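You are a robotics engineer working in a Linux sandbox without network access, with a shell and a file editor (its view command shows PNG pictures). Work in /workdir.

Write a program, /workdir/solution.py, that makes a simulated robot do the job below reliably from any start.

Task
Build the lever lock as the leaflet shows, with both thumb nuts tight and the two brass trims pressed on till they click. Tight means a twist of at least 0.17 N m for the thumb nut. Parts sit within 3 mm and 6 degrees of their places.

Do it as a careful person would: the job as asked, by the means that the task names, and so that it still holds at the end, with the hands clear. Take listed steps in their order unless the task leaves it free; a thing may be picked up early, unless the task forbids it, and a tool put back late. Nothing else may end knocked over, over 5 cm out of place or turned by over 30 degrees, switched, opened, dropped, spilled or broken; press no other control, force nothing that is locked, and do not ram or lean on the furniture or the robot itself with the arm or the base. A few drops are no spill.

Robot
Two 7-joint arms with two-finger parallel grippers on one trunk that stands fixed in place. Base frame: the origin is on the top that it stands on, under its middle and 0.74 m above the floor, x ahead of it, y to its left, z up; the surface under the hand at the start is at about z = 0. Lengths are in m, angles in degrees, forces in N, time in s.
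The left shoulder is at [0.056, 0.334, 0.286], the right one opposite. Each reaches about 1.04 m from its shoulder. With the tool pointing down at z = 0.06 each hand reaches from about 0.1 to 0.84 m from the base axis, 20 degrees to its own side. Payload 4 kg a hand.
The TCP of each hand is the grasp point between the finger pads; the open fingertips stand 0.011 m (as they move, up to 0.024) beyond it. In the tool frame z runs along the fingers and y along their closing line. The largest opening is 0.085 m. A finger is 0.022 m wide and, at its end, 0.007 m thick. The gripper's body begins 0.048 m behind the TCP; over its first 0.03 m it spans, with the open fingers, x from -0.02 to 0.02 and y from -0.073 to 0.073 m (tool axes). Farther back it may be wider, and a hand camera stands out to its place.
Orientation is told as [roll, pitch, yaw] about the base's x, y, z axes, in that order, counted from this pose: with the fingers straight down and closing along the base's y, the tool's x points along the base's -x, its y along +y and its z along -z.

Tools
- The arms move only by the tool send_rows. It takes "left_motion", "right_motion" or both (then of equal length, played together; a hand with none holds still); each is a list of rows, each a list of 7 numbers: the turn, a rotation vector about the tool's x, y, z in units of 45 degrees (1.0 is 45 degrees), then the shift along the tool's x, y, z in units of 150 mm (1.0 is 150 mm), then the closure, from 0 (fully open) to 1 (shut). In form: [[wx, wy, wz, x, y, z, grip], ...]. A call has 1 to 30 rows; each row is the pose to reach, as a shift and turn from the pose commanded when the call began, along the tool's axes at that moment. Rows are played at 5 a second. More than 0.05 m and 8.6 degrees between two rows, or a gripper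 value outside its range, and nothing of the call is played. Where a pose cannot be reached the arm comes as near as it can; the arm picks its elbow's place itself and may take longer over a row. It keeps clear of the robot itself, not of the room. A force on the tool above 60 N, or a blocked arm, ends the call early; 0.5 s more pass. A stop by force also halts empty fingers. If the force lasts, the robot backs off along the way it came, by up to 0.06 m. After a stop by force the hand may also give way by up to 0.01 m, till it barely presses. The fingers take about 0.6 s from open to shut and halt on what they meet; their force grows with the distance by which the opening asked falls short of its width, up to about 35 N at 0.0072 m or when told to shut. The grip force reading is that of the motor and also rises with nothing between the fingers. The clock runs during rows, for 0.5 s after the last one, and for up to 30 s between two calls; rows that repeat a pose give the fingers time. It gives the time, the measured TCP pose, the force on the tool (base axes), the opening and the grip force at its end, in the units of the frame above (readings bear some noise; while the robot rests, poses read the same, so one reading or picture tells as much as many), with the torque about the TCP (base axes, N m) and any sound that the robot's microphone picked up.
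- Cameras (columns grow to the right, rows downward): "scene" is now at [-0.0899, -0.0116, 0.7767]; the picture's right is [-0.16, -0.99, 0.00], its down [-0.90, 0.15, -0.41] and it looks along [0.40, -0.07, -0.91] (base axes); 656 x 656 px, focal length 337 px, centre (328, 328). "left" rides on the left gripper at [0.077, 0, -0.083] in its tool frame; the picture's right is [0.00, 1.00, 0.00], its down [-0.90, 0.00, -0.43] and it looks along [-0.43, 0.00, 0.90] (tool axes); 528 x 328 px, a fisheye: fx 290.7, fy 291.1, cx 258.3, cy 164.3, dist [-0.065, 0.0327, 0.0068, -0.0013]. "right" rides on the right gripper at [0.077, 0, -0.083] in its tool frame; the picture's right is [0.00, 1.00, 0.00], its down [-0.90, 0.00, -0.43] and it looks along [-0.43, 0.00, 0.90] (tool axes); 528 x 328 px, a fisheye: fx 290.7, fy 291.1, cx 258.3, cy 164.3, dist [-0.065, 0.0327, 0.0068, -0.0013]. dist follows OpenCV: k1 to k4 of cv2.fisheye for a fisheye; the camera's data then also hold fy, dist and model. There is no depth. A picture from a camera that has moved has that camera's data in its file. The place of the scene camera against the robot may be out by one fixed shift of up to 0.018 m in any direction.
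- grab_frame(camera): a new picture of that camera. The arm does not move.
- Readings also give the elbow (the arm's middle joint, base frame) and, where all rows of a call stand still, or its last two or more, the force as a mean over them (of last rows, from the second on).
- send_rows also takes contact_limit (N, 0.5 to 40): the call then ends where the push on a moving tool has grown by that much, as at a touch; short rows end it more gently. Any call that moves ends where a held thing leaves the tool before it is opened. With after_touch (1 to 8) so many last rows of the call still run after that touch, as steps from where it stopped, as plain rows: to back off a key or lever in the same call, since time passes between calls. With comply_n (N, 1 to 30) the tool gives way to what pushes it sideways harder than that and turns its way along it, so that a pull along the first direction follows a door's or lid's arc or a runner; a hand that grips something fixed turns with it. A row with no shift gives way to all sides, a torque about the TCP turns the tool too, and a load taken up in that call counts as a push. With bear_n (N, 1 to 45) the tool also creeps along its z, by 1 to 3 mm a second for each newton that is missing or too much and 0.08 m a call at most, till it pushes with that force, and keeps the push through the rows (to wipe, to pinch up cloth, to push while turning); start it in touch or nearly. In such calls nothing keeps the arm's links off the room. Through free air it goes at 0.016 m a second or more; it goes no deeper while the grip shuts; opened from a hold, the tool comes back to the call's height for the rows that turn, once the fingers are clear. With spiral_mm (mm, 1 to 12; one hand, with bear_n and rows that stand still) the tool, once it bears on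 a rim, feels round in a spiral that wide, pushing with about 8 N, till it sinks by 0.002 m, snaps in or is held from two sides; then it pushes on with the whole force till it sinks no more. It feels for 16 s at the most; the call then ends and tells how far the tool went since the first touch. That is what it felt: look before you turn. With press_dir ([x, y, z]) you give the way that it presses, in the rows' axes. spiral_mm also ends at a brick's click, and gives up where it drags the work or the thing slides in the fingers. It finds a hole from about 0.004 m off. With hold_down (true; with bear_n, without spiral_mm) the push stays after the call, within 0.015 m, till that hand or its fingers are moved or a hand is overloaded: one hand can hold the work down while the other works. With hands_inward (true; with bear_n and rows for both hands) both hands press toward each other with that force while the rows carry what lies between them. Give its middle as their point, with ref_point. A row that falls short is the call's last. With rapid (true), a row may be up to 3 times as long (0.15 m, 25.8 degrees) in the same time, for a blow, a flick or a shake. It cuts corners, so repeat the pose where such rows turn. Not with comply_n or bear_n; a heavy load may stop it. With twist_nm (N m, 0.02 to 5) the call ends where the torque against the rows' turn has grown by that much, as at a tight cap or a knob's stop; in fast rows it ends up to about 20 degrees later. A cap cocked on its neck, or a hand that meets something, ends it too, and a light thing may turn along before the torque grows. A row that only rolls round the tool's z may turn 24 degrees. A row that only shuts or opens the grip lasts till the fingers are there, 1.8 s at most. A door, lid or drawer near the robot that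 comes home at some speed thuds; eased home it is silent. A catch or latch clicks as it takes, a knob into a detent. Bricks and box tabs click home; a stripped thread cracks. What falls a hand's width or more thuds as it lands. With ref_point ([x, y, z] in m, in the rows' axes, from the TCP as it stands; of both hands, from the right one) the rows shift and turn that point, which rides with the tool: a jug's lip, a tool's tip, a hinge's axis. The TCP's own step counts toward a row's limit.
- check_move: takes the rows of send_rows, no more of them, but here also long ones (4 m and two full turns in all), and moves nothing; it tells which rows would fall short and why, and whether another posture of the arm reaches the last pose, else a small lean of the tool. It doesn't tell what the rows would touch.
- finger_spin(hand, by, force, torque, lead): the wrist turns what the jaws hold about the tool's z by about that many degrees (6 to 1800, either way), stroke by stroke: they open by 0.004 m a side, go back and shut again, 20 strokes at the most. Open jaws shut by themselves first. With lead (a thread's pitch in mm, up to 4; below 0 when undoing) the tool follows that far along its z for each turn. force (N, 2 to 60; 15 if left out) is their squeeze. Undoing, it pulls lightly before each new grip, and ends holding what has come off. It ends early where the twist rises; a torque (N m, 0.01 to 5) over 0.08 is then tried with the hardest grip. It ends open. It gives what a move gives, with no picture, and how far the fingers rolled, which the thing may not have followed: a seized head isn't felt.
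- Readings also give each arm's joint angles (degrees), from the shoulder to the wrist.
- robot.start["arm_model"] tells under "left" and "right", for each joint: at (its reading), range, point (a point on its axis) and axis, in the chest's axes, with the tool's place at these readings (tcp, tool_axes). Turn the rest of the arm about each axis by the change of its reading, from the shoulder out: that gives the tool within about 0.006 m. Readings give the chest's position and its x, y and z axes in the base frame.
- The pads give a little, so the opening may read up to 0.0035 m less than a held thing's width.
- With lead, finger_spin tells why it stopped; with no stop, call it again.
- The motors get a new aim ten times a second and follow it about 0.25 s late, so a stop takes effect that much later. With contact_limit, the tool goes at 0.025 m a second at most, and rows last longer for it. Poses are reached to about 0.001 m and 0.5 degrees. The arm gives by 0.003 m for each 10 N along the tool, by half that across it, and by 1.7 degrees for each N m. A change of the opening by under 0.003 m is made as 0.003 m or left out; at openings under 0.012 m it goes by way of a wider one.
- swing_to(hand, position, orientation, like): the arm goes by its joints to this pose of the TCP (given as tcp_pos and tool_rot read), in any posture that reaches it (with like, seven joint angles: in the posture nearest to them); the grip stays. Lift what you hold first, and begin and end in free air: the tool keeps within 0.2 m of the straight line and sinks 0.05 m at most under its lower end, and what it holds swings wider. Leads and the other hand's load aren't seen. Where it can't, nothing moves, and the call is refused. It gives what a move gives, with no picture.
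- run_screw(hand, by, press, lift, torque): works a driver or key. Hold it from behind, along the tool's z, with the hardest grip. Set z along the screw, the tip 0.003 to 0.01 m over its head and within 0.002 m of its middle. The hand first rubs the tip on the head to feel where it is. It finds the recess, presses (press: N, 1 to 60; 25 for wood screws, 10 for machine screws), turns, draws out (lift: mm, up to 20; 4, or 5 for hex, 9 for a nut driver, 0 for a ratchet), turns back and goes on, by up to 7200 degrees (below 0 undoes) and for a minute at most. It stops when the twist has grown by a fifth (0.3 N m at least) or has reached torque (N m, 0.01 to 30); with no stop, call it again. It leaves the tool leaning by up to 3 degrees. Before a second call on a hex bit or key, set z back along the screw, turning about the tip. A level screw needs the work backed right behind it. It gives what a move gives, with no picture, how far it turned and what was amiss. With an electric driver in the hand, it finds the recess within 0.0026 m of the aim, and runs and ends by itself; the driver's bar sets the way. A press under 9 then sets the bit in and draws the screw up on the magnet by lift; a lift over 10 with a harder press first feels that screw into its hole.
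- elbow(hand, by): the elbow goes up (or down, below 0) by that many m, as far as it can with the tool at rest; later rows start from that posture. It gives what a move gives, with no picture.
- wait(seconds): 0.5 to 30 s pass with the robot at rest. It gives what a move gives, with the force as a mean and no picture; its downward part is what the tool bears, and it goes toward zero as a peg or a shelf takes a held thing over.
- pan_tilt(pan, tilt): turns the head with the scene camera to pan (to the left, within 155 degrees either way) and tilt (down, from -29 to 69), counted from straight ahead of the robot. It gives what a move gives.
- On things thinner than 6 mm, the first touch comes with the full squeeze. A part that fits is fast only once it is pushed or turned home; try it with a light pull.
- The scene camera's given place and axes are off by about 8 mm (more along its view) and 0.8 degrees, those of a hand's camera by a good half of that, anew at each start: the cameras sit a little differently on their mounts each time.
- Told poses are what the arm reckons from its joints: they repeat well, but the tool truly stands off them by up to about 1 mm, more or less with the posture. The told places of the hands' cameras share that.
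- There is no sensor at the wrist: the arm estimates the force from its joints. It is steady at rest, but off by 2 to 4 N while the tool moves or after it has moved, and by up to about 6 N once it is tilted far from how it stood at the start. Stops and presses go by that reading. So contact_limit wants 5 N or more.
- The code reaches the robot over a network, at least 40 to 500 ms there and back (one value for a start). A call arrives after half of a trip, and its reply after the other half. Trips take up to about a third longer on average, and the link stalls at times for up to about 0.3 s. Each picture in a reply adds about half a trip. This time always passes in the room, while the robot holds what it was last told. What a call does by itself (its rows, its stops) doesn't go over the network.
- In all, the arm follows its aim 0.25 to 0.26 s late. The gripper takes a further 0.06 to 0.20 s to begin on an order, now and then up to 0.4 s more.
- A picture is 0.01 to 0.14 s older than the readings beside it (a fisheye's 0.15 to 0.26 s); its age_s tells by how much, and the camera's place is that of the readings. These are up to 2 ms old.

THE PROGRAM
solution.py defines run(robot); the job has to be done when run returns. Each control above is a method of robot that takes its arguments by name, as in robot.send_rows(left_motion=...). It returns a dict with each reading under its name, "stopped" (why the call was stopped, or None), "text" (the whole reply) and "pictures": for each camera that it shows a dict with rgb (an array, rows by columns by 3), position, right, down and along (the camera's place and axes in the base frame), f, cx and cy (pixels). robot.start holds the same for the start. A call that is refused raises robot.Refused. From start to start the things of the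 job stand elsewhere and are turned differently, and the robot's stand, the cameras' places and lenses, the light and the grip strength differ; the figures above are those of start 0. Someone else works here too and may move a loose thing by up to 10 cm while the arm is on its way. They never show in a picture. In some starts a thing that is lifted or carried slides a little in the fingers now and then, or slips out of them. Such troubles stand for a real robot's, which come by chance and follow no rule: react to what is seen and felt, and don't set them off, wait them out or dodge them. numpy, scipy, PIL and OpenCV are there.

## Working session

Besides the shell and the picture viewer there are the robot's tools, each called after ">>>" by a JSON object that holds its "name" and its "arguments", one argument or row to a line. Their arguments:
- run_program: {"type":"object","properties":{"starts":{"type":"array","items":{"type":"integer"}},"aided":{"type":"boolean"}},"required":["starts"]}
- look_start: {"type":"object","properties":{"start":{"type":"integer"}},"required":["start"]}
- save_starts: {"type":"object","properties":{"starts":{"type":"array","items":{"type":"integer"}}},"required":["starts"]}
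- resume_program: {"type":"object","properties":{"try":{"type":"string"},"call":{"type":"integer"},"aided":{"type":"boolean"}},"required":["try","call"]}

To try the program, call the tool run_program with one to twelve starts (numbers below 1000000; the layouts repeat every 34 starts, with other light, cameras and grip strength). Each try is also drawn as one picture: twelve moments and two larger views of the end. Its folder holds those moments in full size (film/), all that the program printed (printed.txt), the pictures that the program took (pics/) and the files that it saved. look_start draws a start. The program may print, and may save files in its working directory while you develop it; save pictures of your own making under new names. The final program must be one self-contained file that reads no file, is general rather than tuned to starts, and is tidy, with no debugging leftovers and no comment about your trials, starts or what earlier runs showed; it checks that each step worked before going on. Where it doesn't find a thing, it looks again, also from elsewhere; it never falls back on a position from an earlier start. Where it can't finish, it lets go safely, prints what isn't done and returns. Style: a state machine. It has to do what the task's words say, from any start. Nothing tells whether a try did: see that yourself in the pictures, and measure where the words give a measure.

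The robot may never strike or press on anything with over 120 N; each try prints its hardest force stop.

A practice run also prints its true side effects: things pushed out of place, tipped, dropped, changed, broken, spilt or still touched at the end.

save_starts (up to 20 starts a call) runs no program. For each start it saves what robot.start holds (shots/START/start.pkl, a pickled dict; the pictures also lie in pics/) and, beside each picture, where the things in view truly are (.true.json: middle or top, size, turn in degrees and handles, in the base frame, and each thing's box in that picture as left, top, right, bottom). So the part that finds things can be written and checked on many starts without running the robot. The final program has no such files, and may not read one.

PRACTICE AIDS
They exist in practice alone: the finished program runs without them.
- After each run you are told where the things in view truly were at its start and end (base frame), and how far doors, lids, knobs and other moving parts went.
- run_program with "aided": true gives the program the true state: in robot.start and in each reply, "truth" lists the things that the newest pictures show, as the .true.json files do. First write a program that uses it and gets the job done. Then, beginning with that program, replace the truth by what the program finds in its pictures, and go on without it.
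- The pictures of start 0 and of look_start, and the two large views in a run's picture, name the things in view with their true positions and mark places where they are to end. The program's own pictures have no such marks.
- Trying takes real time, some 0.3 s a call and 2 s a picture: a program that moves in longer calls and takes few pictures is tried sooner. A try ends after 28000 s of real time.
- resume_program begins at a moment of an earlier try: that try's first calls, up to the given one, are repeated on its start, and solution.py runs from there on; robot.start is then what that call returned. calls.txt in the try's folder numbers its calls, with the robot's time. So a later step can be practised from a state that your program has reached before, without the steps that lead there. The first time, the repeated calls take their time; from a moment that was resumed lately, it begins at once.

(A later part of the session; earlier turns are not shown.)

```bash
cd /workdir; ls; ls src dev; diff -rq src src_v13; wc -l src/*.py
```

```text
__pycache__
build.sh
dev
l.sh
m.py
mont.py
pics
runs
shots
show.py
solution.py
src
src_v1
src_v10
src_v11
src_v12
src_v13
src_v2
src_v3
src_v4
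src_v5
src_v6
src_v7
src_v8
src_v9
start0
v
dev:
ba0.py
ba1.py
ba2.py
base0.py
bench
bot.py
cam.py
case0.pkl
case1.pkl
cases.pkl
cl.py
col0.pkl
col0.py
e1.py
ed.py
every.txt
ex1.py
fake.py
final.py
final_v12.py
final_v13.py
fing.py
fing2.py
gather.py
mem.sh
parts0.py
parts1.py
pk.py
q1.py
r_dev.py
r_drop.py
r_inj.py
r_knob.py
r_mend.py
r_prof.py
r_stop.py
r_survey.py
r_wig.py
samples
scene0.py
spr_held.pkl
spr_seat.pkl
stats.py
t_aims.py
t_block.py
t_cover.py
t_dead.py
t_ex.py
t_ex2.py
t_exam.py
t_find.py
t_flip.py
t_flip2.py
t_fo.py
t_fo2.py
t_fo3.py
t_fol.py
t_fol2.py
t_fplan.py
t_ins.py
t_insp.py
t_knob.py
t_map.py
t_moved.py
t_moves.py
t_np.py
t_nut.py
t_nut2.py
t_pinch.py
t_plan.py
t_re.py
t_share.py
t_sit.py
t_sit2.py
t_slot.py
t_sp.py
t_sp2.py
t_sp3.py
t_sp4.py
t_spr.py
t_spr2.py
t_spr3.py
t_spr4.py
t_spr5.py
t_spr6.py
t_stat.py
t_survey.py
t_tangle.py
t_tum.py
tmp.py
tools.py
v_gauge.py
v_last.py

src:
10_geometry.py
20_shapes.py
25_parts.py
30_pictures.py
40_finding.py
50_limb.py
60_arm.py
65_views.py
70_planning.py
80_job.py
Files src/40_finding.py and src_v13/40_finding.py differ
Files src/70_planning.py and src_v13/70_planning.py differ
Files src/80_job.py and src_v13/80_job.py differ
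   298 src/10_geometry.py
   103 src/20_shapes.py
   198 src/25_parts.py
   320 src/30_pictures.py
   539 src/40_finding.py
   299 src/50_limb.py
   239 src/60_arm.py
    63 src/65_views.py
   339 src/70_planning.py
   583 src/80_job.py
  2981 total
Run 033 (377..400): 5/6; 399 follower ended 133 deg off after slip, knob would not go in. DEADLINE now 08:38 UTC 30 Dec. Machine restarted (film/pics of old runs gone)
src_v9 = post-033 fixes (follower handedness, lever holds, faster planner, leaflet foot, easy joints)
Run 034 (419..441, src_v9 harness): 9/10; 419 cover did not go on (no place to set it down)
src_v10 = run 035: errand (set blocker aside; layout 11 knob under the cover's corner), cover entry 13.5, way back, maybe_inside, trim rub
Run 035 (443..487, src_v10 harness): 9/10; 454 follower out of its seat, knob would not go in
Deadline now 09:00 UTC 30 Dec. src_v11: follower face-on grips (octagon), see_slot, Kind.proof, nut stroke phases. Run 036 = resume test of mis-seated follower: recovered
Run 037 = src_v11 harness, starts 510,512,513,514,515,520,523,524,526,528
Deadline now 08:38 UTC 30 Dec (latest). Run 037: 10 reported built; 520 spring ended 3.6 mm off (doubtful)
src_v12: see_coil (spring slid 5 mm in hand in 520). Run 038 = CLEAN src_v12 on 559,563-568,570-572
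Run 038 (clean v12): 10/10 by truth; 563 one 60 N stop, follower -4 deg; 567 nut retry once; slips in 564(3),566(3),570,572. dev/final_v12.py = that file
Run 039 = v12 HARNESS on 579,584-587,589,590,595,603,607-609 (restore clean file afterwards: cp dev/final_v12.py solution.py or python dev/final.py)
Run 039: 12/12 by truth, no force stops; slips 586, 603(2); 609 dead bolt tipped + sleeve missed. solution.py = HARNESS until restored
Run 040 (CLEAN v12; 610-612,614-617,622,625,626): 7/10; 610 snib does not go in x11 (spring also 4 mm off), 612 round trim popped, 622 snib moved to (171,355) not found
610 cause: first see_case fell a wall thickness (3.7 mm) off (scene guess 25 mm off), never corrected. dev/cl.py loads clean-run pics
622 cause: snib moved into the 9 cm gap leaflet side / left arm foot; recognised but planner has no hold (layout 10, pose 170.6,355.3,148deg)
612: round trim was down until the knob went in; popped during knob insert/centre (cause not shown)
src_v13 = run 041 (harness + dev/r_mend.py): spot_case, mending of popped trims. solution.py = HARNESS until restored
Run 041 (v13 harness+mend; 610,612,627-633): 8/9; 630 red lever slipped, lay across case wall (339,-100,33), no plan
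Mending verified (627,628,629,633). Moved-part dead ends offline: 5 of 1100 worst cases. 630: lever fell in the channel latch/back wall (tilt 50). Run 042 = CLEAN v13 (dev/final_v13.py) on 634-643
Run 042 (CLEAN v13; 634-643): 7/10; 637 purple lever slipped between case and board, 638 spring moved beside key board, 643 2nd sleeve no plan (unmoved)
```

```bash
cd /workdir; diff -u src_v13/70*.py src/70*.py; diff -u src_v13/80*.py src/80*.py; diff -u src_v13/40*.py src/40*.py; diff -u src_v13/25*.py src/25*.py
```

```text
--- src_v13/70_planning.py	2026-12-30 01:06:39.121031521 +0000
+++ src/70_planning.py	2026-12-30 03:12:20.880183447 +0000
@@ -10,7 +10,7 @@
 Stand = collections.namedtuple("Stand", "cost tool opening pose")
 Plan = collections.namedtuple("Plan", "cost part arm held width take put final")
 
-LEANS = [0, *(sign * lean for lean in (5, 10, 15, 20, *range(28, 180, 8)) for sign in (1, -1))]
+LEANS = [0, *(sign * lean for lean in (5, 10, 15, 20, *range(28, 180, 8)) for sign in (1, -1)), 90, -90, 180]
 STEEPEST = 60.5
 STROKE, POKE = 96, 13
 
@@ -36,6 +36,28 @@
     return holds_from(rows)
 
 
+def pinches_of(part):
+    """Holds made up for the part as it lies: wherever the pads would meet it on two sides that face each other."""
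+    rows = []
+    for yaw, lean in itertools.product(range(0, 360, 10), (0, 15, -15, 30, -30, 45, -45)):
+        tool = inverse(part.pose) @ tool_at(part.middle, yaw, lean)
+        points = apply(inverse(tool), part.kind.shape.points)
+        for x, depth in itertools.product(np.arange(points[:, 0].min() - 7, points[:, 0].max() + 7, 3), (3, 4.5, 6.5, 9)):
+            beside = np.abs(points[:, 0] - x) - 11
+            tip = points[beside < 0, 2].min(initial=part.kind.radius) + depth
+            covered, inner = (points[(beside < -rim) & (points[:, 2] < tip - rim)] for rim in (0, 1.5))
+            if not len(inner):
+                continue
+            low, high = covered[:, 1].min(), covered[:, 1].max()
+            taper = high - low - np.ptp(inner[:, 1])
+            skew = cdist(covered[covered[:, 1] < low + 0.6, ::2], covered[covered[:, 1] > high - 0.6, ::2]).min()
+            if 3.5 < high - low < 75 and taper < 1.6 and skew < 0.3 * (high - low):
+                width = round(high - low)
+                rows.append((tool @ shift(x, (low + high) / 2, tip - tip_depth(width)), width,
+                             3 * taper + 20 * skew / width + 30 / depth + 40 / len(inner)))
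+    return holds_from(rows) if rows else holds_of(part.kind)
+
+
 def way_out(tool):
     """The steepest direction in which the pads slide off what they hold."""
     return unit(UP - tool[:3, 1] * tool[2, 1])
@@ -207,8 +229,9 @@
         """The options that come up before the present plan has taken this long."""
         return itertools.takewhile(lambda _: time.process_time() < self.begun + seconds, options)
 
-    def site(self, part, pose, holds=None, **options):
-        return Site(self.bench.room, part.kind, pose, self.bench.things(part), holds or holds_of(part.kind), self.failed, **options)
+    def site(self, part, pose, holds=None, without=(), **options):
+        things = self.bench.things(part, *without)
+        return Site(self.bench.room, part.kind, pose, things, holds or holds_of(part.kind), self.failed, **options)
 
     def free_spots(self, part):
         """Places on the bench where the part can be set down, those with most room and nearest the case first."""
@@ -264,9 +287,13 @@
 
     def rescue(self, arms, part):
         """How to take a part that lies badly and to let it go at a free spot, as near to upright as can be; or None."""
-        holds, best, tried = holds_of(part.kind, rescue=True), None, set()
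+        best = self._lift(arms, part, holds_of(part.kind, rescue=True), self.in_time((0, 15, -15, 30, -30), 100))
+        return best or (self._lift(arms, part, pinches_of(part), [0]) if len(part.views) > 1 else None)
+
+    def _lift(self, arms, part, holds, askews):
         ends = functools.cache(lambda hold: tumbles(part.kind, holds.tools[hold], holds.widths[hold], self.tumbled)[2].min())
-        for askew in self.in_time((0, 15, -15, 30, -30), 100):
+        best, tried = None, set()
+        for askew in askews:
             here = self.site(part, part.pose, holds, askew=askew)
             floors = {hold: holds.costs[hold] + here.floors[hold] + ends(hold) for hold in np.flatnonzero(np.isfinite(here.floors))}
             for hold, arm in itertools.product(sorted(floors, key=floors.get), arms):
@@ -279,6 +306,16 @@
                                               holds.widths[hold], take, None, False), limit) or best
         return best
 
+    def hindrance(self, arms, part):
+        """A loose part that has to be set aside for a hand to get at this one; None if that would not help."""
+        gaps = {other: cdist(other.points[:, :2], part.points[:, :2]).min() for other in self.bench.loose}
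+        near = sorted((other for other in gaps if gaps[other] < 70 and other.kind not in (part.kind, *BOARDS)),
+                      key=lambda other: (other.kind is KEY, gaps[other]))
+        for gone in [[other] for other in near] + [near] * (len(near) > 1):
+            if len(self.site(part, part.pose, holds_of(part.kind, rescue=True), gone).handy(arms)):
+                return gone[0]
+        return None
+
     def way_down(self, plan, limit=np.inf):
         """The plan changed so that it lets the held part go on the bench; None if that cannot be done under the limit."""
         kind, spots = plan.part.kind, self.free_spots(plan.part)[:6]
--- src_v13/80_job.py	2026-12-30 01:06:39.121050771 +0000
+++ src/80_job.py	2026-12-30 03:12:20.883047567 +0000
@@ -11,7 +11,8 @@
     def __init__(self, robot):
         self.cell = Cell(robot)
         self.lookout = Lookout(self.cell)
-        self.bench = self.planner = self.plan = self.part = self.errand = self.lost = self.goal = self.held = None
+        self.bench = self.planner = self.plan = self.part = self.goal = self.held = None
+        self.errand = self.hindrance = self.lost = None
         self.entry, self.gauged, self.placed = 0.0, 0.0, False
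         self.tries, self.poked, self.flaws = collections.Counter(), [], []
 
@@ -98,6 +99,18 @@
         self.scan(self.bench.spots(), 240, self.bench.wanted)
         return self.choose
 
+    def resurvey(self):
+        """Drops the leads that seem to be false, and looks all over the bench for the part lying in its usual way."""
+        strayed, self.bench.strayed = self.bench.strayed, None
+        for part in self.bench.of_kind(self.kind):
+            if part.strayed:
+                self.bench.replace(part)
+        self.scan(self.bench.spots(), 200, [self.kind])
+        self.bench.strayed = strayed
+        for part in self.bench.of_kind(self.kind):
+            part.strayed = strayed is self.kind
+        return self.choose
+
     def seek(self):
         """Looks for the next part round the place where it was lost and all over the bench, in turn."""
         attempt = self.count("find it", len(self.SEARCHES))
@@ -127,7 +140,8 @@
         self.bench.refute(self.part)
         for picture in pictures:
             self.bench.observe(picture)
-        return self.seek
+        self.tries["miss"] += 1
+        return self.resurvey if self.tries["miss"] % 4 == 3 else self.seek
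 
     def examine(self):
         """Looks from two sides at a part that has strayed, to learn how it lies."""
@@ -169,7 +183,8 @@
             return self.press
         if len(self.bench.fitted) == len(STEPS):
             return self.finish
-        blocker = not self.placed and self.tries["clear the way"] < 6 and self.bench.in_the_way(*STEPS[len(self.bench.fitted)])
+        blocker = self.hindrance if self.hindrance in self.bench.loose else self.bench.in_the_way(*STEPS[len(self.bench.fitted)])
+        blocker = not self.placed and self.tries["clear the way"] < 9 and blocker
         self.errand = blocker and (blocker.kind, dict(STEPS)[blocker.kind])
         self.tries["clear the way"] += bool(blocker)
         parts = [blocker] if blocker else self.bench.of_kind(self.kind)
@@ -183,8 +198,12 @@
         goal = None if blocker else self.seat(self.bench.case)
         plan = self.planner.plan(willing, parts, goal) or (len(willing) < 2 and self.planner.plan(self.cell.arms, parts, goal))
         if not plan:
-            self.count("find a way to take it", 3)
-            return self.doubt(self.part.pose)
+            attempt = self.count("find a way to take it", 6)
+            self.hindrance = not blocker and len(self.part.views) > 1 and self.planner.hindrance(self.cell.arms, self.part)
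+            note("no plan", self.hindrance and self.hindrance.kind.name)
+            if self.hindrance:
+                return self.choose
+            return self.resurvey if attempt == 3 and not self.placed else self.doubt(self.part.pose)
         self.plan, self.part = plan, plan.part
         note("plan", self.kind.name, self.arm.side, plan.cost, plan.final, 180 - tilt_of(plan.take.tool), 180 - tilt_of(plan.put.tool), plan.take.cost, plan.put.cost, plan.width, self.kind.tilt(plan.put.pose))
         return self.approach
@@ -433,7 +452,7 @@
         arm, part, put = self.arm, self.part, self.plan.put
         arm.play([arm.tool if self.kind.drop else arm.aim])
         arm.open(put.opening)
-        self.placed = self.plan.final
+        self.placed, self.hindrance = self.plan.final, None
         part.pose, part.eye, part.views = put.pose, put.pose[:3, 3] + 300 * UP, []
         if not self.plan.final and self.kind.tilt(put.pose) > 12:
             self.planner.tumbled.append(-put.pose[2, :3])
--- src_v13/40_finding.py	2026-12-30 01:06:39.120596831 +0000
+++ src/40_finding.py	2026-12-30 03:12:20.878919988 +0000
@@ -308,9 +308,9 @@
         spots = apply(self.case, grid(range(-480, 401, 30), range(-330, 391, 30), 8))
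         return spots[(self.room.workplace(spots) > 10) & (self.room.robot(spots) > 10)]
 
-    def things(self, without=None):
+    def things(self, *without):
         """The lock and the loose parts, as shapes with their poses."""
-        return self.lock() + [(part.kind.shape, part.pose) for part in self.loose if part is not without]
+        return self.lock() + [(part.kind.shape, part.pose) for part in self.loose if part not in without]
 
     def ours(self, points):
         """Which points lie on this kit's share of the bench."""
@@ -344,9 +344,10 @@
 
     def rate(self, picture, kind, pose):
         part = Part(kind, pose, 0.0, picture.eye)
-        if self.ours(part.points).mean() > 0.6 and self.in_case(part.points).mean() < 0.3:
+        ours = self.ours(part.points).mean()
+        if ours > 0.6 and self.in_case(part.points).mean() < 0.3:
             clear = self.room.in_sight(picture.eye, part.points[::5], picture.balls).mean()
-            part.worth = likeness(picture, kind, pose, [(CASE, self.case)]) * (1 + clear) / 2
+            part.worth = likeness(picture, kind, pose, [(CASE, self.case)]) * min(ours + 0.1, (1 + clear) / 2)
         return part
 
     def track(self, picture, part):
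@@ -462,8 +463,8 @@
             points = lying_keys(picture, (2, LID + 3))[:6]
         else:
             known = self.fitted_in_place() + [(part.kind, part.pose) for part in self.loose if part.worth > self.SURE]
-            alike = {"brass": "yellow", "yellow": "brass"}.get(kind.colour), kind.colour
-            masks = [picture.silhouette(other.shape, pose) for other, pose in known if other.colour and other.colour in alike]
+            alike = kind.colour, *{"brass": ["yellow"], "yellow": ["brass"], "white": ["brass", "steel"]}.get(kind.colour, [])
+            masks = [picture.silhouette(other.shape, pose) for other, pose in known if other.colour in alike]
             taken = cv2.dilate(np.max([0 * picture.rgb[..., 0], *masks], 0), None, iterations=3)
             points = patches(picture, kind.colour, taken)
         for point in points:
```

```bash
cd /workdir; cat src/70_planning.py
```

```text
# ----------------------------------------------------------------------------------------------
# Choosing how to hold a part so that it can be both taken and put in its place
# ----------------------------------------------------------------------------------------------

# Ways to hold a part, as arrays: the tool's poses in the part's axes, the part's widths, the costs,
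# and numbers that are alike where the tool is turned alike.
Holds = collections.namedtuple("Holds", "tools widths costs attitudes")
Stand = collections.namedtuple("Stand", "cost tool opening pose")
Plan = collections.namedtuple("Plan", "cost part arm held width take put final")

LEANS = [0, *(sign * lean for lean in (5, 10, 15, 20, *range(28, 180, 8)) for sign in (1, -1)), 90, -90, 180]
STEEPEST = 60.5
STROKE, POKE = 96, 13


def holds_from(rows):
    tools, widths, costs = map(np.array, zip(*rows))
    _, attitudes = np.unique(np.round(tools[:, :3, :3] * 50).astype(int).reshape(-1, 9), axis=0, return_inverse=True)
    return Holds(tools, widths, costs, attitudes.ravel())


@functools.cache
def holds_of(kind, rescue=False):
    """All ways to hold the part; those that have less of it between the pads cost more."""
    rows = []
    for grip, side, lean in itertools.product([*kind.grips, *kind.rescue * rescue], (-90, 90)[:1 + kind.turns % 2], LEANS):
        closing = turn(y=90) if grip.yaw is None else turn(z=grip.yaw)
        tool = shift(*grip.point) @ closing @ tool_at((0, 0, 0), side, lean)
        acrosses = (0, 4, -4, 7.5, -7.5, 9, -9)[:7 if rescue or kind in LEVERS else 5]
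        for (rank, share), across in itertools.product(enumerate((1, 0.78, 0.57, 0.42, 0.25)), acrosses):
            if grip.depth * share > 2:
                rows.append((tool @ shift(across, 0, grip.depth * share - tip_depth(grip.width)), grip.width,
                             grip.cost + 0.6 * rank + abs(across) / 5 + 4 * (kind is KNOB and lean < -10)))
    return holds_from(rows)


def pinches_of(part):
    """Holds made up for the part as it lies: wherever the pads would meet it on two sides that face each other."""
    rows = []
    for yaw, lean in itertools.product(range(0, 360, 10), (0, 15, -15, 30, -30, 45, -45)):
        tool = inverse(part.pose) @ tool_at(part.middle, yaw, lean)
        points = apply(inverse(tool), part.kind.shape.points)
        for x, depth in itertools.product(np.arange(points[:, 0].min() - 7, points[:, 0].max() + 7, 3), (3, 4.5, 6.5, 9)):
            beside = np.abs(points[:, 0] - x) - 11
            tip = points[beside < 0, 2].min(initial=part.kind.radius) + depth
            covered, inner = (points[(beside < -rim) & (points[:, 2] < tip - rim)] for rim in (0, 1.5))
            if not len(inner):
                continue
            low, high = covered[:, 1].min(), covered[:, 1].max()
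            taper = high - low - np.ptp(inner[:, 1])
            skew = cdist(covered[covered[:, 1] < low + 0.6, ::2], covered[covered[:, 1] > high - 0.6, ::2]).min()
            if 3.5 < high - low < 75 and taper < 1.6 and skew < 0.3 * (high - low):
                width = round(high - low)
                rows.append((tool @ shift(x, (low + high) / 2, tip - tip_depth(width)), width,
                             3 * taper + 20 * skew / width + 30 / depth + 40 / len(inner)))
    return holds_from(rows) if rows else holds_of(part.kind)


def way_out(tool):
    """The steepest direction in which the pads slide off what they hold."""
    return unit(UP - tool[:3, 1] * tool[2, 1])


def backed(tool, distance):
    return shift(*way_out(tool) * distance) @ tool


def swung(start, end):
    """The shortest turn from one direction to another."""
    return turn(*unit(np.cross(start, end) + (1e-9, 0, 0)) * np.degrees(np.arccos(np.clip(start @ end, -1, 1))))


def load_of(kind, held):
    """Balls round a part that is held in this pose of the tool's axes."""
    box = np.array(list(itertools.product(*np.linspace(kind.shape.points.min(0), kind.shape.points.max(0), 3).T)))
    return np.c_[apply(held, box), np.full(len(box), 4)]


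@functools.cache
def outer_faces(kind):
    """The faces of the part's hull, each as its normal divided by its distance from the centre of mass."""
    planes = np.unique(ConvexHull(kind.shape.points - kind.shape.centre).equations.round(3), axis=0)
    return planes[:, :3] / -planes[:, 3:]


def tumbles(kind, tool, width, tried):
    """Ways to let go of a part that is held so: the directions in its axes that point down, the heights and the costs.

    What counts most is how near to a good rest the part will topple. Directions near the `tried` ones cost more."""
    good = np.array([-(rest @ twin)[2, :3] for rest in kind.rests[:None if kind in (KEY, KNOB) else 1] for twin in kind.twins])
    slants = [(turn(z=yaw) @ turn(y=slant))[:3, 2] for slant in (25, 42, 55) for yaw in range(0, 360, 45)]
    downs = np.r_[[good[np.argmax(good @ tool[:3, 2])]], np.array([UP, *slants]) @ tool[:3, :3].T]
    faces, landed = outer_faces(kind), downs[:, None] + 0.13 * np.r_[np.eye(3), -np.eye(3)]
    for _ in range(6):
        landed = unit(faces[np.argmax(landed @ faces.T, -1)])
    part, hand = ((points @ downs.T).max(0) for points in (kind.shape.points, apply(tool, hand_corners(width + 10))))
    heights, upright = np.maximum(0, 0.8 + hand - part), downs @ tool[:3, 2]
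    costs = 12 * np.arccos(np.clip((landed @ good.T).max(-1), -1, 1)).mean(1) + 2 * np.arccos(np.clip((downs @ good.T).max(1), -1, 1))
    costs += 4 * sum(downs @ old > 0.96 for old in tried)
    usable = (upright > 0.52) & (np.ptp(kind.shape.points @ downs.T, axis=0) < 100)
    return downs, heights, np.where(usable, costs + heights / 3 + 2 * (1 - upright), np.inf)


def strokes(nut, tool):
    """The poses between which the tool turns to run the nut down."""
    return [about(nut, share * STROKE) @ tool for share in (-0.5, 0, 0.5)]


def strain(limb, tool):
    """The cost of the arm's posture at this tool pose."""
    bend = limb.bend(tool)
    if not 22 < bend < 146:
        return np.inf
    roll, across = abs(limb.sketch(tool)[6]), length(tool[:2, 3] - limb.shoulder[:2] * (1, -1))
    cost = max(0, 45 - bend) / 15 + max(0, bend - 135) / 10 + roll / 400 + max(0, roll - 150) / 8
    return cost + np.interp(across, (80, 140, 280), (12, 1.4, 0))


class Site:
    """A pose at which a part is to be taken or put, among the things round it.

    At its `seat` in the lock a steep slant costs more, and a nut needs room for the hand's strokes.
    Only the holds with the indices `among` are thought of. In a tight spot the fingers may come down `askew`,
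    opened wider, and turn the part by that angle as they shut. Their closing line may slope by the sine `roll`.
    Tool poses near the `failed` ones cost more. The pads open by `play` more than the part's width as they pass it."""

    def __init__(self, room, kind, pose, things, holds, failed, seat=False, among=slice(None), askew=0, roll=0.6, play=1.5):
        self.room, self.kind, self.pose, self.holds, self.failed, self.seat = room, kind, pose, holds, failed, seat
        self.around, self.owns, self.play = Relief(apply(pose, kind.middle), things), {}, play
        self.wider, pose = round(26 * np.tan(np.radians(abs(askew)))), about(pose @ shift(*kind.middle), askew) @ pose
        self.poses, self.strains = pose @ np.array(kind.twins), {}
        slants = np.full((len(holds.costs), len(self.poses)), np.inf)
        if not askew or self.around.headroom(apply(pose, 0.8 * kind.shape.points + 0.2 * kind.middle)) > 0:
            slants[among] = self._slants(self.poses @ holds.tools[among, None], holds.widths[among, None] + self.wider, roll)
        self.costs = slants / 12 + (np.maximum(slants - 20, 0) / 6 if seat else 0) + np.sqrt(abs(askew)) / 2
        self.floors = self.costs.min(1)
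        self.fingers, self.reaches = functools.cache(self._fingers), functools.cache(self._reaches)

    def _own_room(self, points, way=UP):
        """How far the points could go on against this direction before one of them meets the part itself."""
        key = tuple(np.round(way * 30))
        if key not in self.owns:
            frame = shift(z=300) @ swung(way, UP) @ shift(*-apply(self.pose, self.kind.middle))
            self.owns[key] = frame, Relief(frame[:3, 3] * 0, [(self.kind.shape, frame @ self.pose)])
        frame, relief = self.owns[key]
        return relief.headroom(apply(frame, points))

    def _slants(self, tools, widths, roll):
        """How much each of these tool poses slants, the closing line's slope counted in; infinite where it is of no use."""
        slants, slopes = np.degrees(np.arccos(np.clip(-tools[..., 2, 2], -1, 1))), np.abs(tools[..., 2, 1])
        usable = (slants <= STEEPEST) & (slopes < roll)
        for width in np.unique(widths):
            some = usable & (widths == width)
            near, clear = (hand_corners(width + play) @ tools[some][:, :3, :3].transpose(0, 2, 1) + tools[some][:, None, :3, 3]
                           for play in (1.5, self.play))
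            usable[some] = (self.around.headroom(near) > 0) & ((self._own_room(clear) > 0) | (slopes[some] > 0.03))
        return np.where(usable, slants + 20 * slopes, np.inf)

    def _fingers(self, hold, twin):
        """The cost of the cramped room that the fingers have here, and how far to open them; None if they have none."""
        tool, width = self.poses[twin] @ self.holds.tools[hold], self.holds.widths[hold] + self.wider
        way = way_out(tool)
        if self._own_room(apply(tool, hand_points(width + self.play)), way) < 0:
            return None
        for cost, spare, margin in ((0, 10, 3), (0.3, 6, 2.5), (0.8, 4.5, 1.5), (1.6, 4, 0.5), (3, 3, 0), (6, 1, 0)):
            points = apply(tool, hand_points(width - self.wider, width + spare))
            swept = points + np.arange(0, 61 if way[2] < 0.999 else 1, 10)[:, None, None] * way
            if self.around.headroom(swept, margin).min() > 0.4 and self._own_room(points[-2 * len(FINGER_BODY.points):], way) > 0:
                if self.room.clearance(points[::7]) > margin:
                    cost += sum(3 for old in self.failed if np.all(apart(old, tool) < (8, 12)))
                    return cost, max(width + max(spare, 3), 12.5)
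        return None

    def _reaches(self, limb, hold, twin):
        """Whether the arm can come down here."""
        tool = self.poses[twin] @ self.holds.tools[hold]
        turns = strokes(self.poses[twin], tool) if self.seat and self.kind is NUT else []
        way = [backed(tool, 45), tool] if abs(tool[2, 1]) > 0.05 else [tool]
        return bool(self.room.stance(limb, [raised(way[0], load_of(self.kind, inverse(self.holds.tools[hold]))), *way, *turns]))

    def stand(self, arm, hold, limit=np.inf):
        """The best way under the limit for this arm to stand here with the hold of this index; None if there is none."""
        best, twins = None, np.flatnonzero(self.costs[hold] < limit)
        attitudes = {twin: (arm.side, twin, self.holds.attitudes[hold]) for twin in twins}
        for twin, attitude in attitudes.items():
            if attitude not in self.strains:
                self.strains[attitude] = strain(arm.limb, self.poses[twin] @ self.holds.tools[hold])
        for cost, twin in sorted((self.costs[hold, twin] + self.strains[attitudes[twin]], twin) for twin in twins):
            if cost < limit and (room := self.fingers(hold, twin)) and cost + room[0] < limit:
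                if self.reaches(arm.limb, hold, twin):
                    limit = cost + room[0]
                    best = Stand(limit, self.poses[twin] @ self.holds.tools[hold], room[1], self.poses[twin])
                else:
                    self.strains[attitudes[twin]] = np.inf
        return best

    def handy(self, arms):
        """Indices of the holds that can be used here, as far as the tool's attitude tells."""
        holds, found = np.argsort(self.holds.costs + self.floors)[:np.isfinite(self.floors).sum()], set()
        for hold, attitude in zip(holds, self.holds.attitudes[holds]):
            if attitude not in found and any(self.stand(arm, hold) for arm in arms):
                found.add(attitude)
        return holds[np.isin(self.holds.attitudes[holds], list(found))]


def best_plan(arms, part, here, there, limit=np.inf):
    """The cheapest way under the limit for one arm to bring the part from one site to the other, or None."""
    best, holds = None, here.holds
    floors = holds.costs + here.floors + there.floors
    for hold in np.argsort(floors):
        if floors[hold] >= limit:
            break
        for arm in arms:
            put = there.stand(arm, hold, limit - holds.costs[hold] - here.floors[hold])
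            take = put and here.stand(arm, hold, limit - holds.costs[hold] - put.cost)
            if take:
                limit = holds.costs[hold] + take.cost + put.cost
                best = Plan(limit, part, arm, inverse(holds.tools[hold]), holds.widths[hold], take, put, there.seat)
    return best


class Planner:
    def __init__(self, bench):
        self.bench, self.failed, self.tumbled, self.begun = bench, [], [], 0.0

    def in_time(self, options, seconds):
        """The options that come up before the present plan has taken this long."""
        return itertools.takewhile(lambda _: time.process_time() < self.begun + seconds, options)

    def site(self, part, pose, holds=None, without=(), **options):
        things = self.bench.things(part, *without)
        return Site(self.bench.room, part.kind, pose, things, holds or holds_of(part.kind), self.failed, **options)

    def free_spots(self, part):
        """Places on the bench where the part can be set down, those with most room and nearest the case first."""
        spots = apply(self.bench.case, grid(range(-400, 341, 30), range(-280, 181, 30), 0))
        things = [apply(self.bench.case, CASE.points[::5]), *(other.points for other in self.bench.loose if other is not part)]
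        room = self.bench.room
        gaps = np.min([cdist(spots[:, :2], np.concatenate(things)[:, :2]).min(1), room.workplace(spots),
                       room.robot(spots + 100 * UP) - 40], 0) - part.kind.radius
        covered = np.any([Delaunay(points[:, :2]).find_simplex(spots[:, :2]) >= 0 for points in things], 0)
        costs = length(spots - self.bench.case[:3, 3]) - 5 * np.minimum(gaps, 50)
        return spaced((spots[index] for index in np.argsort(costs) if gaps[index] > 12 and not covered[index]), 80)

    def stops(self, part, spot):
        """The poses in which the part can rest at this spot."""
        return [planar(*spot, yaw) @ rest for rest in part.kind.rests
                for yaw in range(0, 360 // (part.kind.turns if abs(rest[2, 2]) > 0.99 else 1), 45)]

    def plan(self, arms, parts, goal):
        """How to bring one of the parts to the goal or to a stop on the way, or with no goal aside; None if there is no way."""
        first, self.begun = parts[0], time.process_time()
        if goal is None or (first.strayed and first.kind not in (KEY, KNOB) and first.kind.tilt(first.pose) > 12):
            return self.rescue(arms, first)
        there = self.site(first, goal, seat=True)
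        best = self._cheapest(arms, [(part, self.site(part, part.pose)) for part in parts], there)
        if not best or best.take.opening < best.width + 3.5:
            skews = [(part, self.site(part, part.pose, askew=askew)) for askew in (12, -12, 24, -24, 36, -36)
                     for part in parts if part.kind.turns < ROUND or 10 < tilt_of(part.pose) < 170]
            best = self._cheapest(arms, skews, there, best)
        return best or self.rescue(arms, first)

    def _cheapest(self, arms, heres, there, best=None):
        for part, here in self.in_time(heres, 50):
            best = best_plan(arms, part, here, there, best.cost if best else np.inf) or best
        if best and (best.cost < 10 or len(heres) > 2):
            return best
        puts, limit = there.handy(arms), best.cost - 3 if best else np.inf
        for part, here in self.in_time(heres, 60):
            takes = here.handy(arms)
            for count, spot in enumerate(self.in_time(self.free_spots(part)[:24] if len(takes) and len(puts) else [], 60)):
                if best and count > 2 - len(heres):
                    break
                for stop in self.stops(part, spot):
                    second = best_plan(arms, part, self.site(part, stop, among=puts), there, limit)
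                    first = second and best_plan(arms, part, here, self.site(part, stop, among=takes), limit - second.cost)
                    if first:
                        best, limit = first, first.cost + second.cost - 1
        return best

    def stand(self, plan, pose, **options):
        """The stand for the plan's arm and hold with the part in this pose; None if there is none."""
        holds = holds_from([(inverse(plan.held), plan.width, 0)])
        return self.site(plan.part, pose, holds, play=4, **options).stand(plan.arm, 0)

    def rescue(self, arms, part):
        """How to take a part that lies badly and to let it go at a free spot, as near to upright as can be; or None."""
        best = self._lift(arms, part, holds_of(part.kind, rescue=True), self.in_time((0, 15, -15, 30, -30), 100))
        return best or (self._lift(arms, part, pinches_of(part), [0]) if len(part.views) > 1 else None)

    def _lift(self, arms, part, holds, askews):
        ends = functools.cache(lambda hold: tumbles(part.kind, holds.tools[hold], holds.widths[hold], self.tumbled)[2].min())
        best, tried = None, set()
        for askew in askews:
            here = self.site(part, part.pose, holds, askew=askew)
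            floors = {hold: holds.costs[hold] + here.floors[hold] + ends(hold) for hold in np.flatnonzero(np.isfinite(here.floors))}
            for hold, arm in itertools.product(sorted(floors, key=floors.get), arms):
                limit, attitude = best.cost if best else np.inf, (arm.side, holds.attitudes[hold])
                if floors[hold] >= limit or len(tried) > (8 if best else 40):
                    break
                if attitude not in tried and (take := here.stand(arm, hold, limit - holds.costs[hold] - ends(hold))):
                    tried.add(attitude)
                    best = self.way_down(Plan(holds.costs[hold] + take.cost, part, arm, inverse(holds.tools[hold]),
                                              holds.widths[hold], take, None, False), limit) or best
        return best

    def hindrance(self, arms, part):
        """A loose part that has to be set aside for a hand to get at this one; None if that would not help."""
        gaps = {other: cdist(other.points[:, :2], part.points[:, :2]).min() for other in self.bench.loose}
        near = sorted((other for other in gaps if gaps[other] < 70 and other.kind not in (part.kind, *BOARDS)),
                      key=lambda other: (other.kind is KEY, gaps[other]))
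        for gone in [[other] for other in near] + [near] * (len(near) > 1):
            if len(self.site(part, part.pose, holds_of(part.kind, rescue=True), gone).handy(arms)):
                return gone[0]
        return None

    def way_down(self, plan, limit=np.inf):
        """The plan changed so that it lets the held part go on the bench; None if that cannot be done under the limit."""
        kind, spots = plan.part.kind, self.free_spots(plan.part)[:6]
        for down, height, cost in sorted(zip(*tumbles(kind, inverse(plan.held), plan.width, self.tumbled)), key=lambda way: way[2]):
            for spot in spots if plan.cost + cost < limit else []:
                poses = (planar(*spot[:2], height, yaw) @ kind.resting(swung(down, -UP)) for yaw in range(0, 360, 45))
                if stands := [stand for pose in poses if (stand := self.stand(plan, pose, roll=0.85))]:
                    return plan._replace(cost=plan.cost + cost, put=min(stands, key=lambda stand: stand.cost), final=False)
        return None

    def pokes(self, arms, part):
        """Arms and tool poses that have both fingertips on a fitted part, beside its hole; the best first."""
        top = *part.kind.middle[:2], part.kind.shape.high[2] + 1
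        holds = holds_from([(tool_at(top, yaw, lean) @ shift(-11 * np.sign(lean), 0, -tip_depth(POKE)), POKE, 0)
                            for yaw in range(0, 360 // part.kind.turns, 30) for lean in LEANS[:11]])
        site = self.site(part, part.pose, holds)
        options = [(stand.cost + rank - tilt_of(stand.tool) / 4, arm, stand.tool) for rank, arm in enumerate(arms)
                   for hold in range(len(holds.costs)) if (stand := site.stand(arm, hold))]
        if not options:
            raise NoWay("no hand gets there to press")
        return [option[1:] for option in sorted(options, key=lambda option: option[0])]
```

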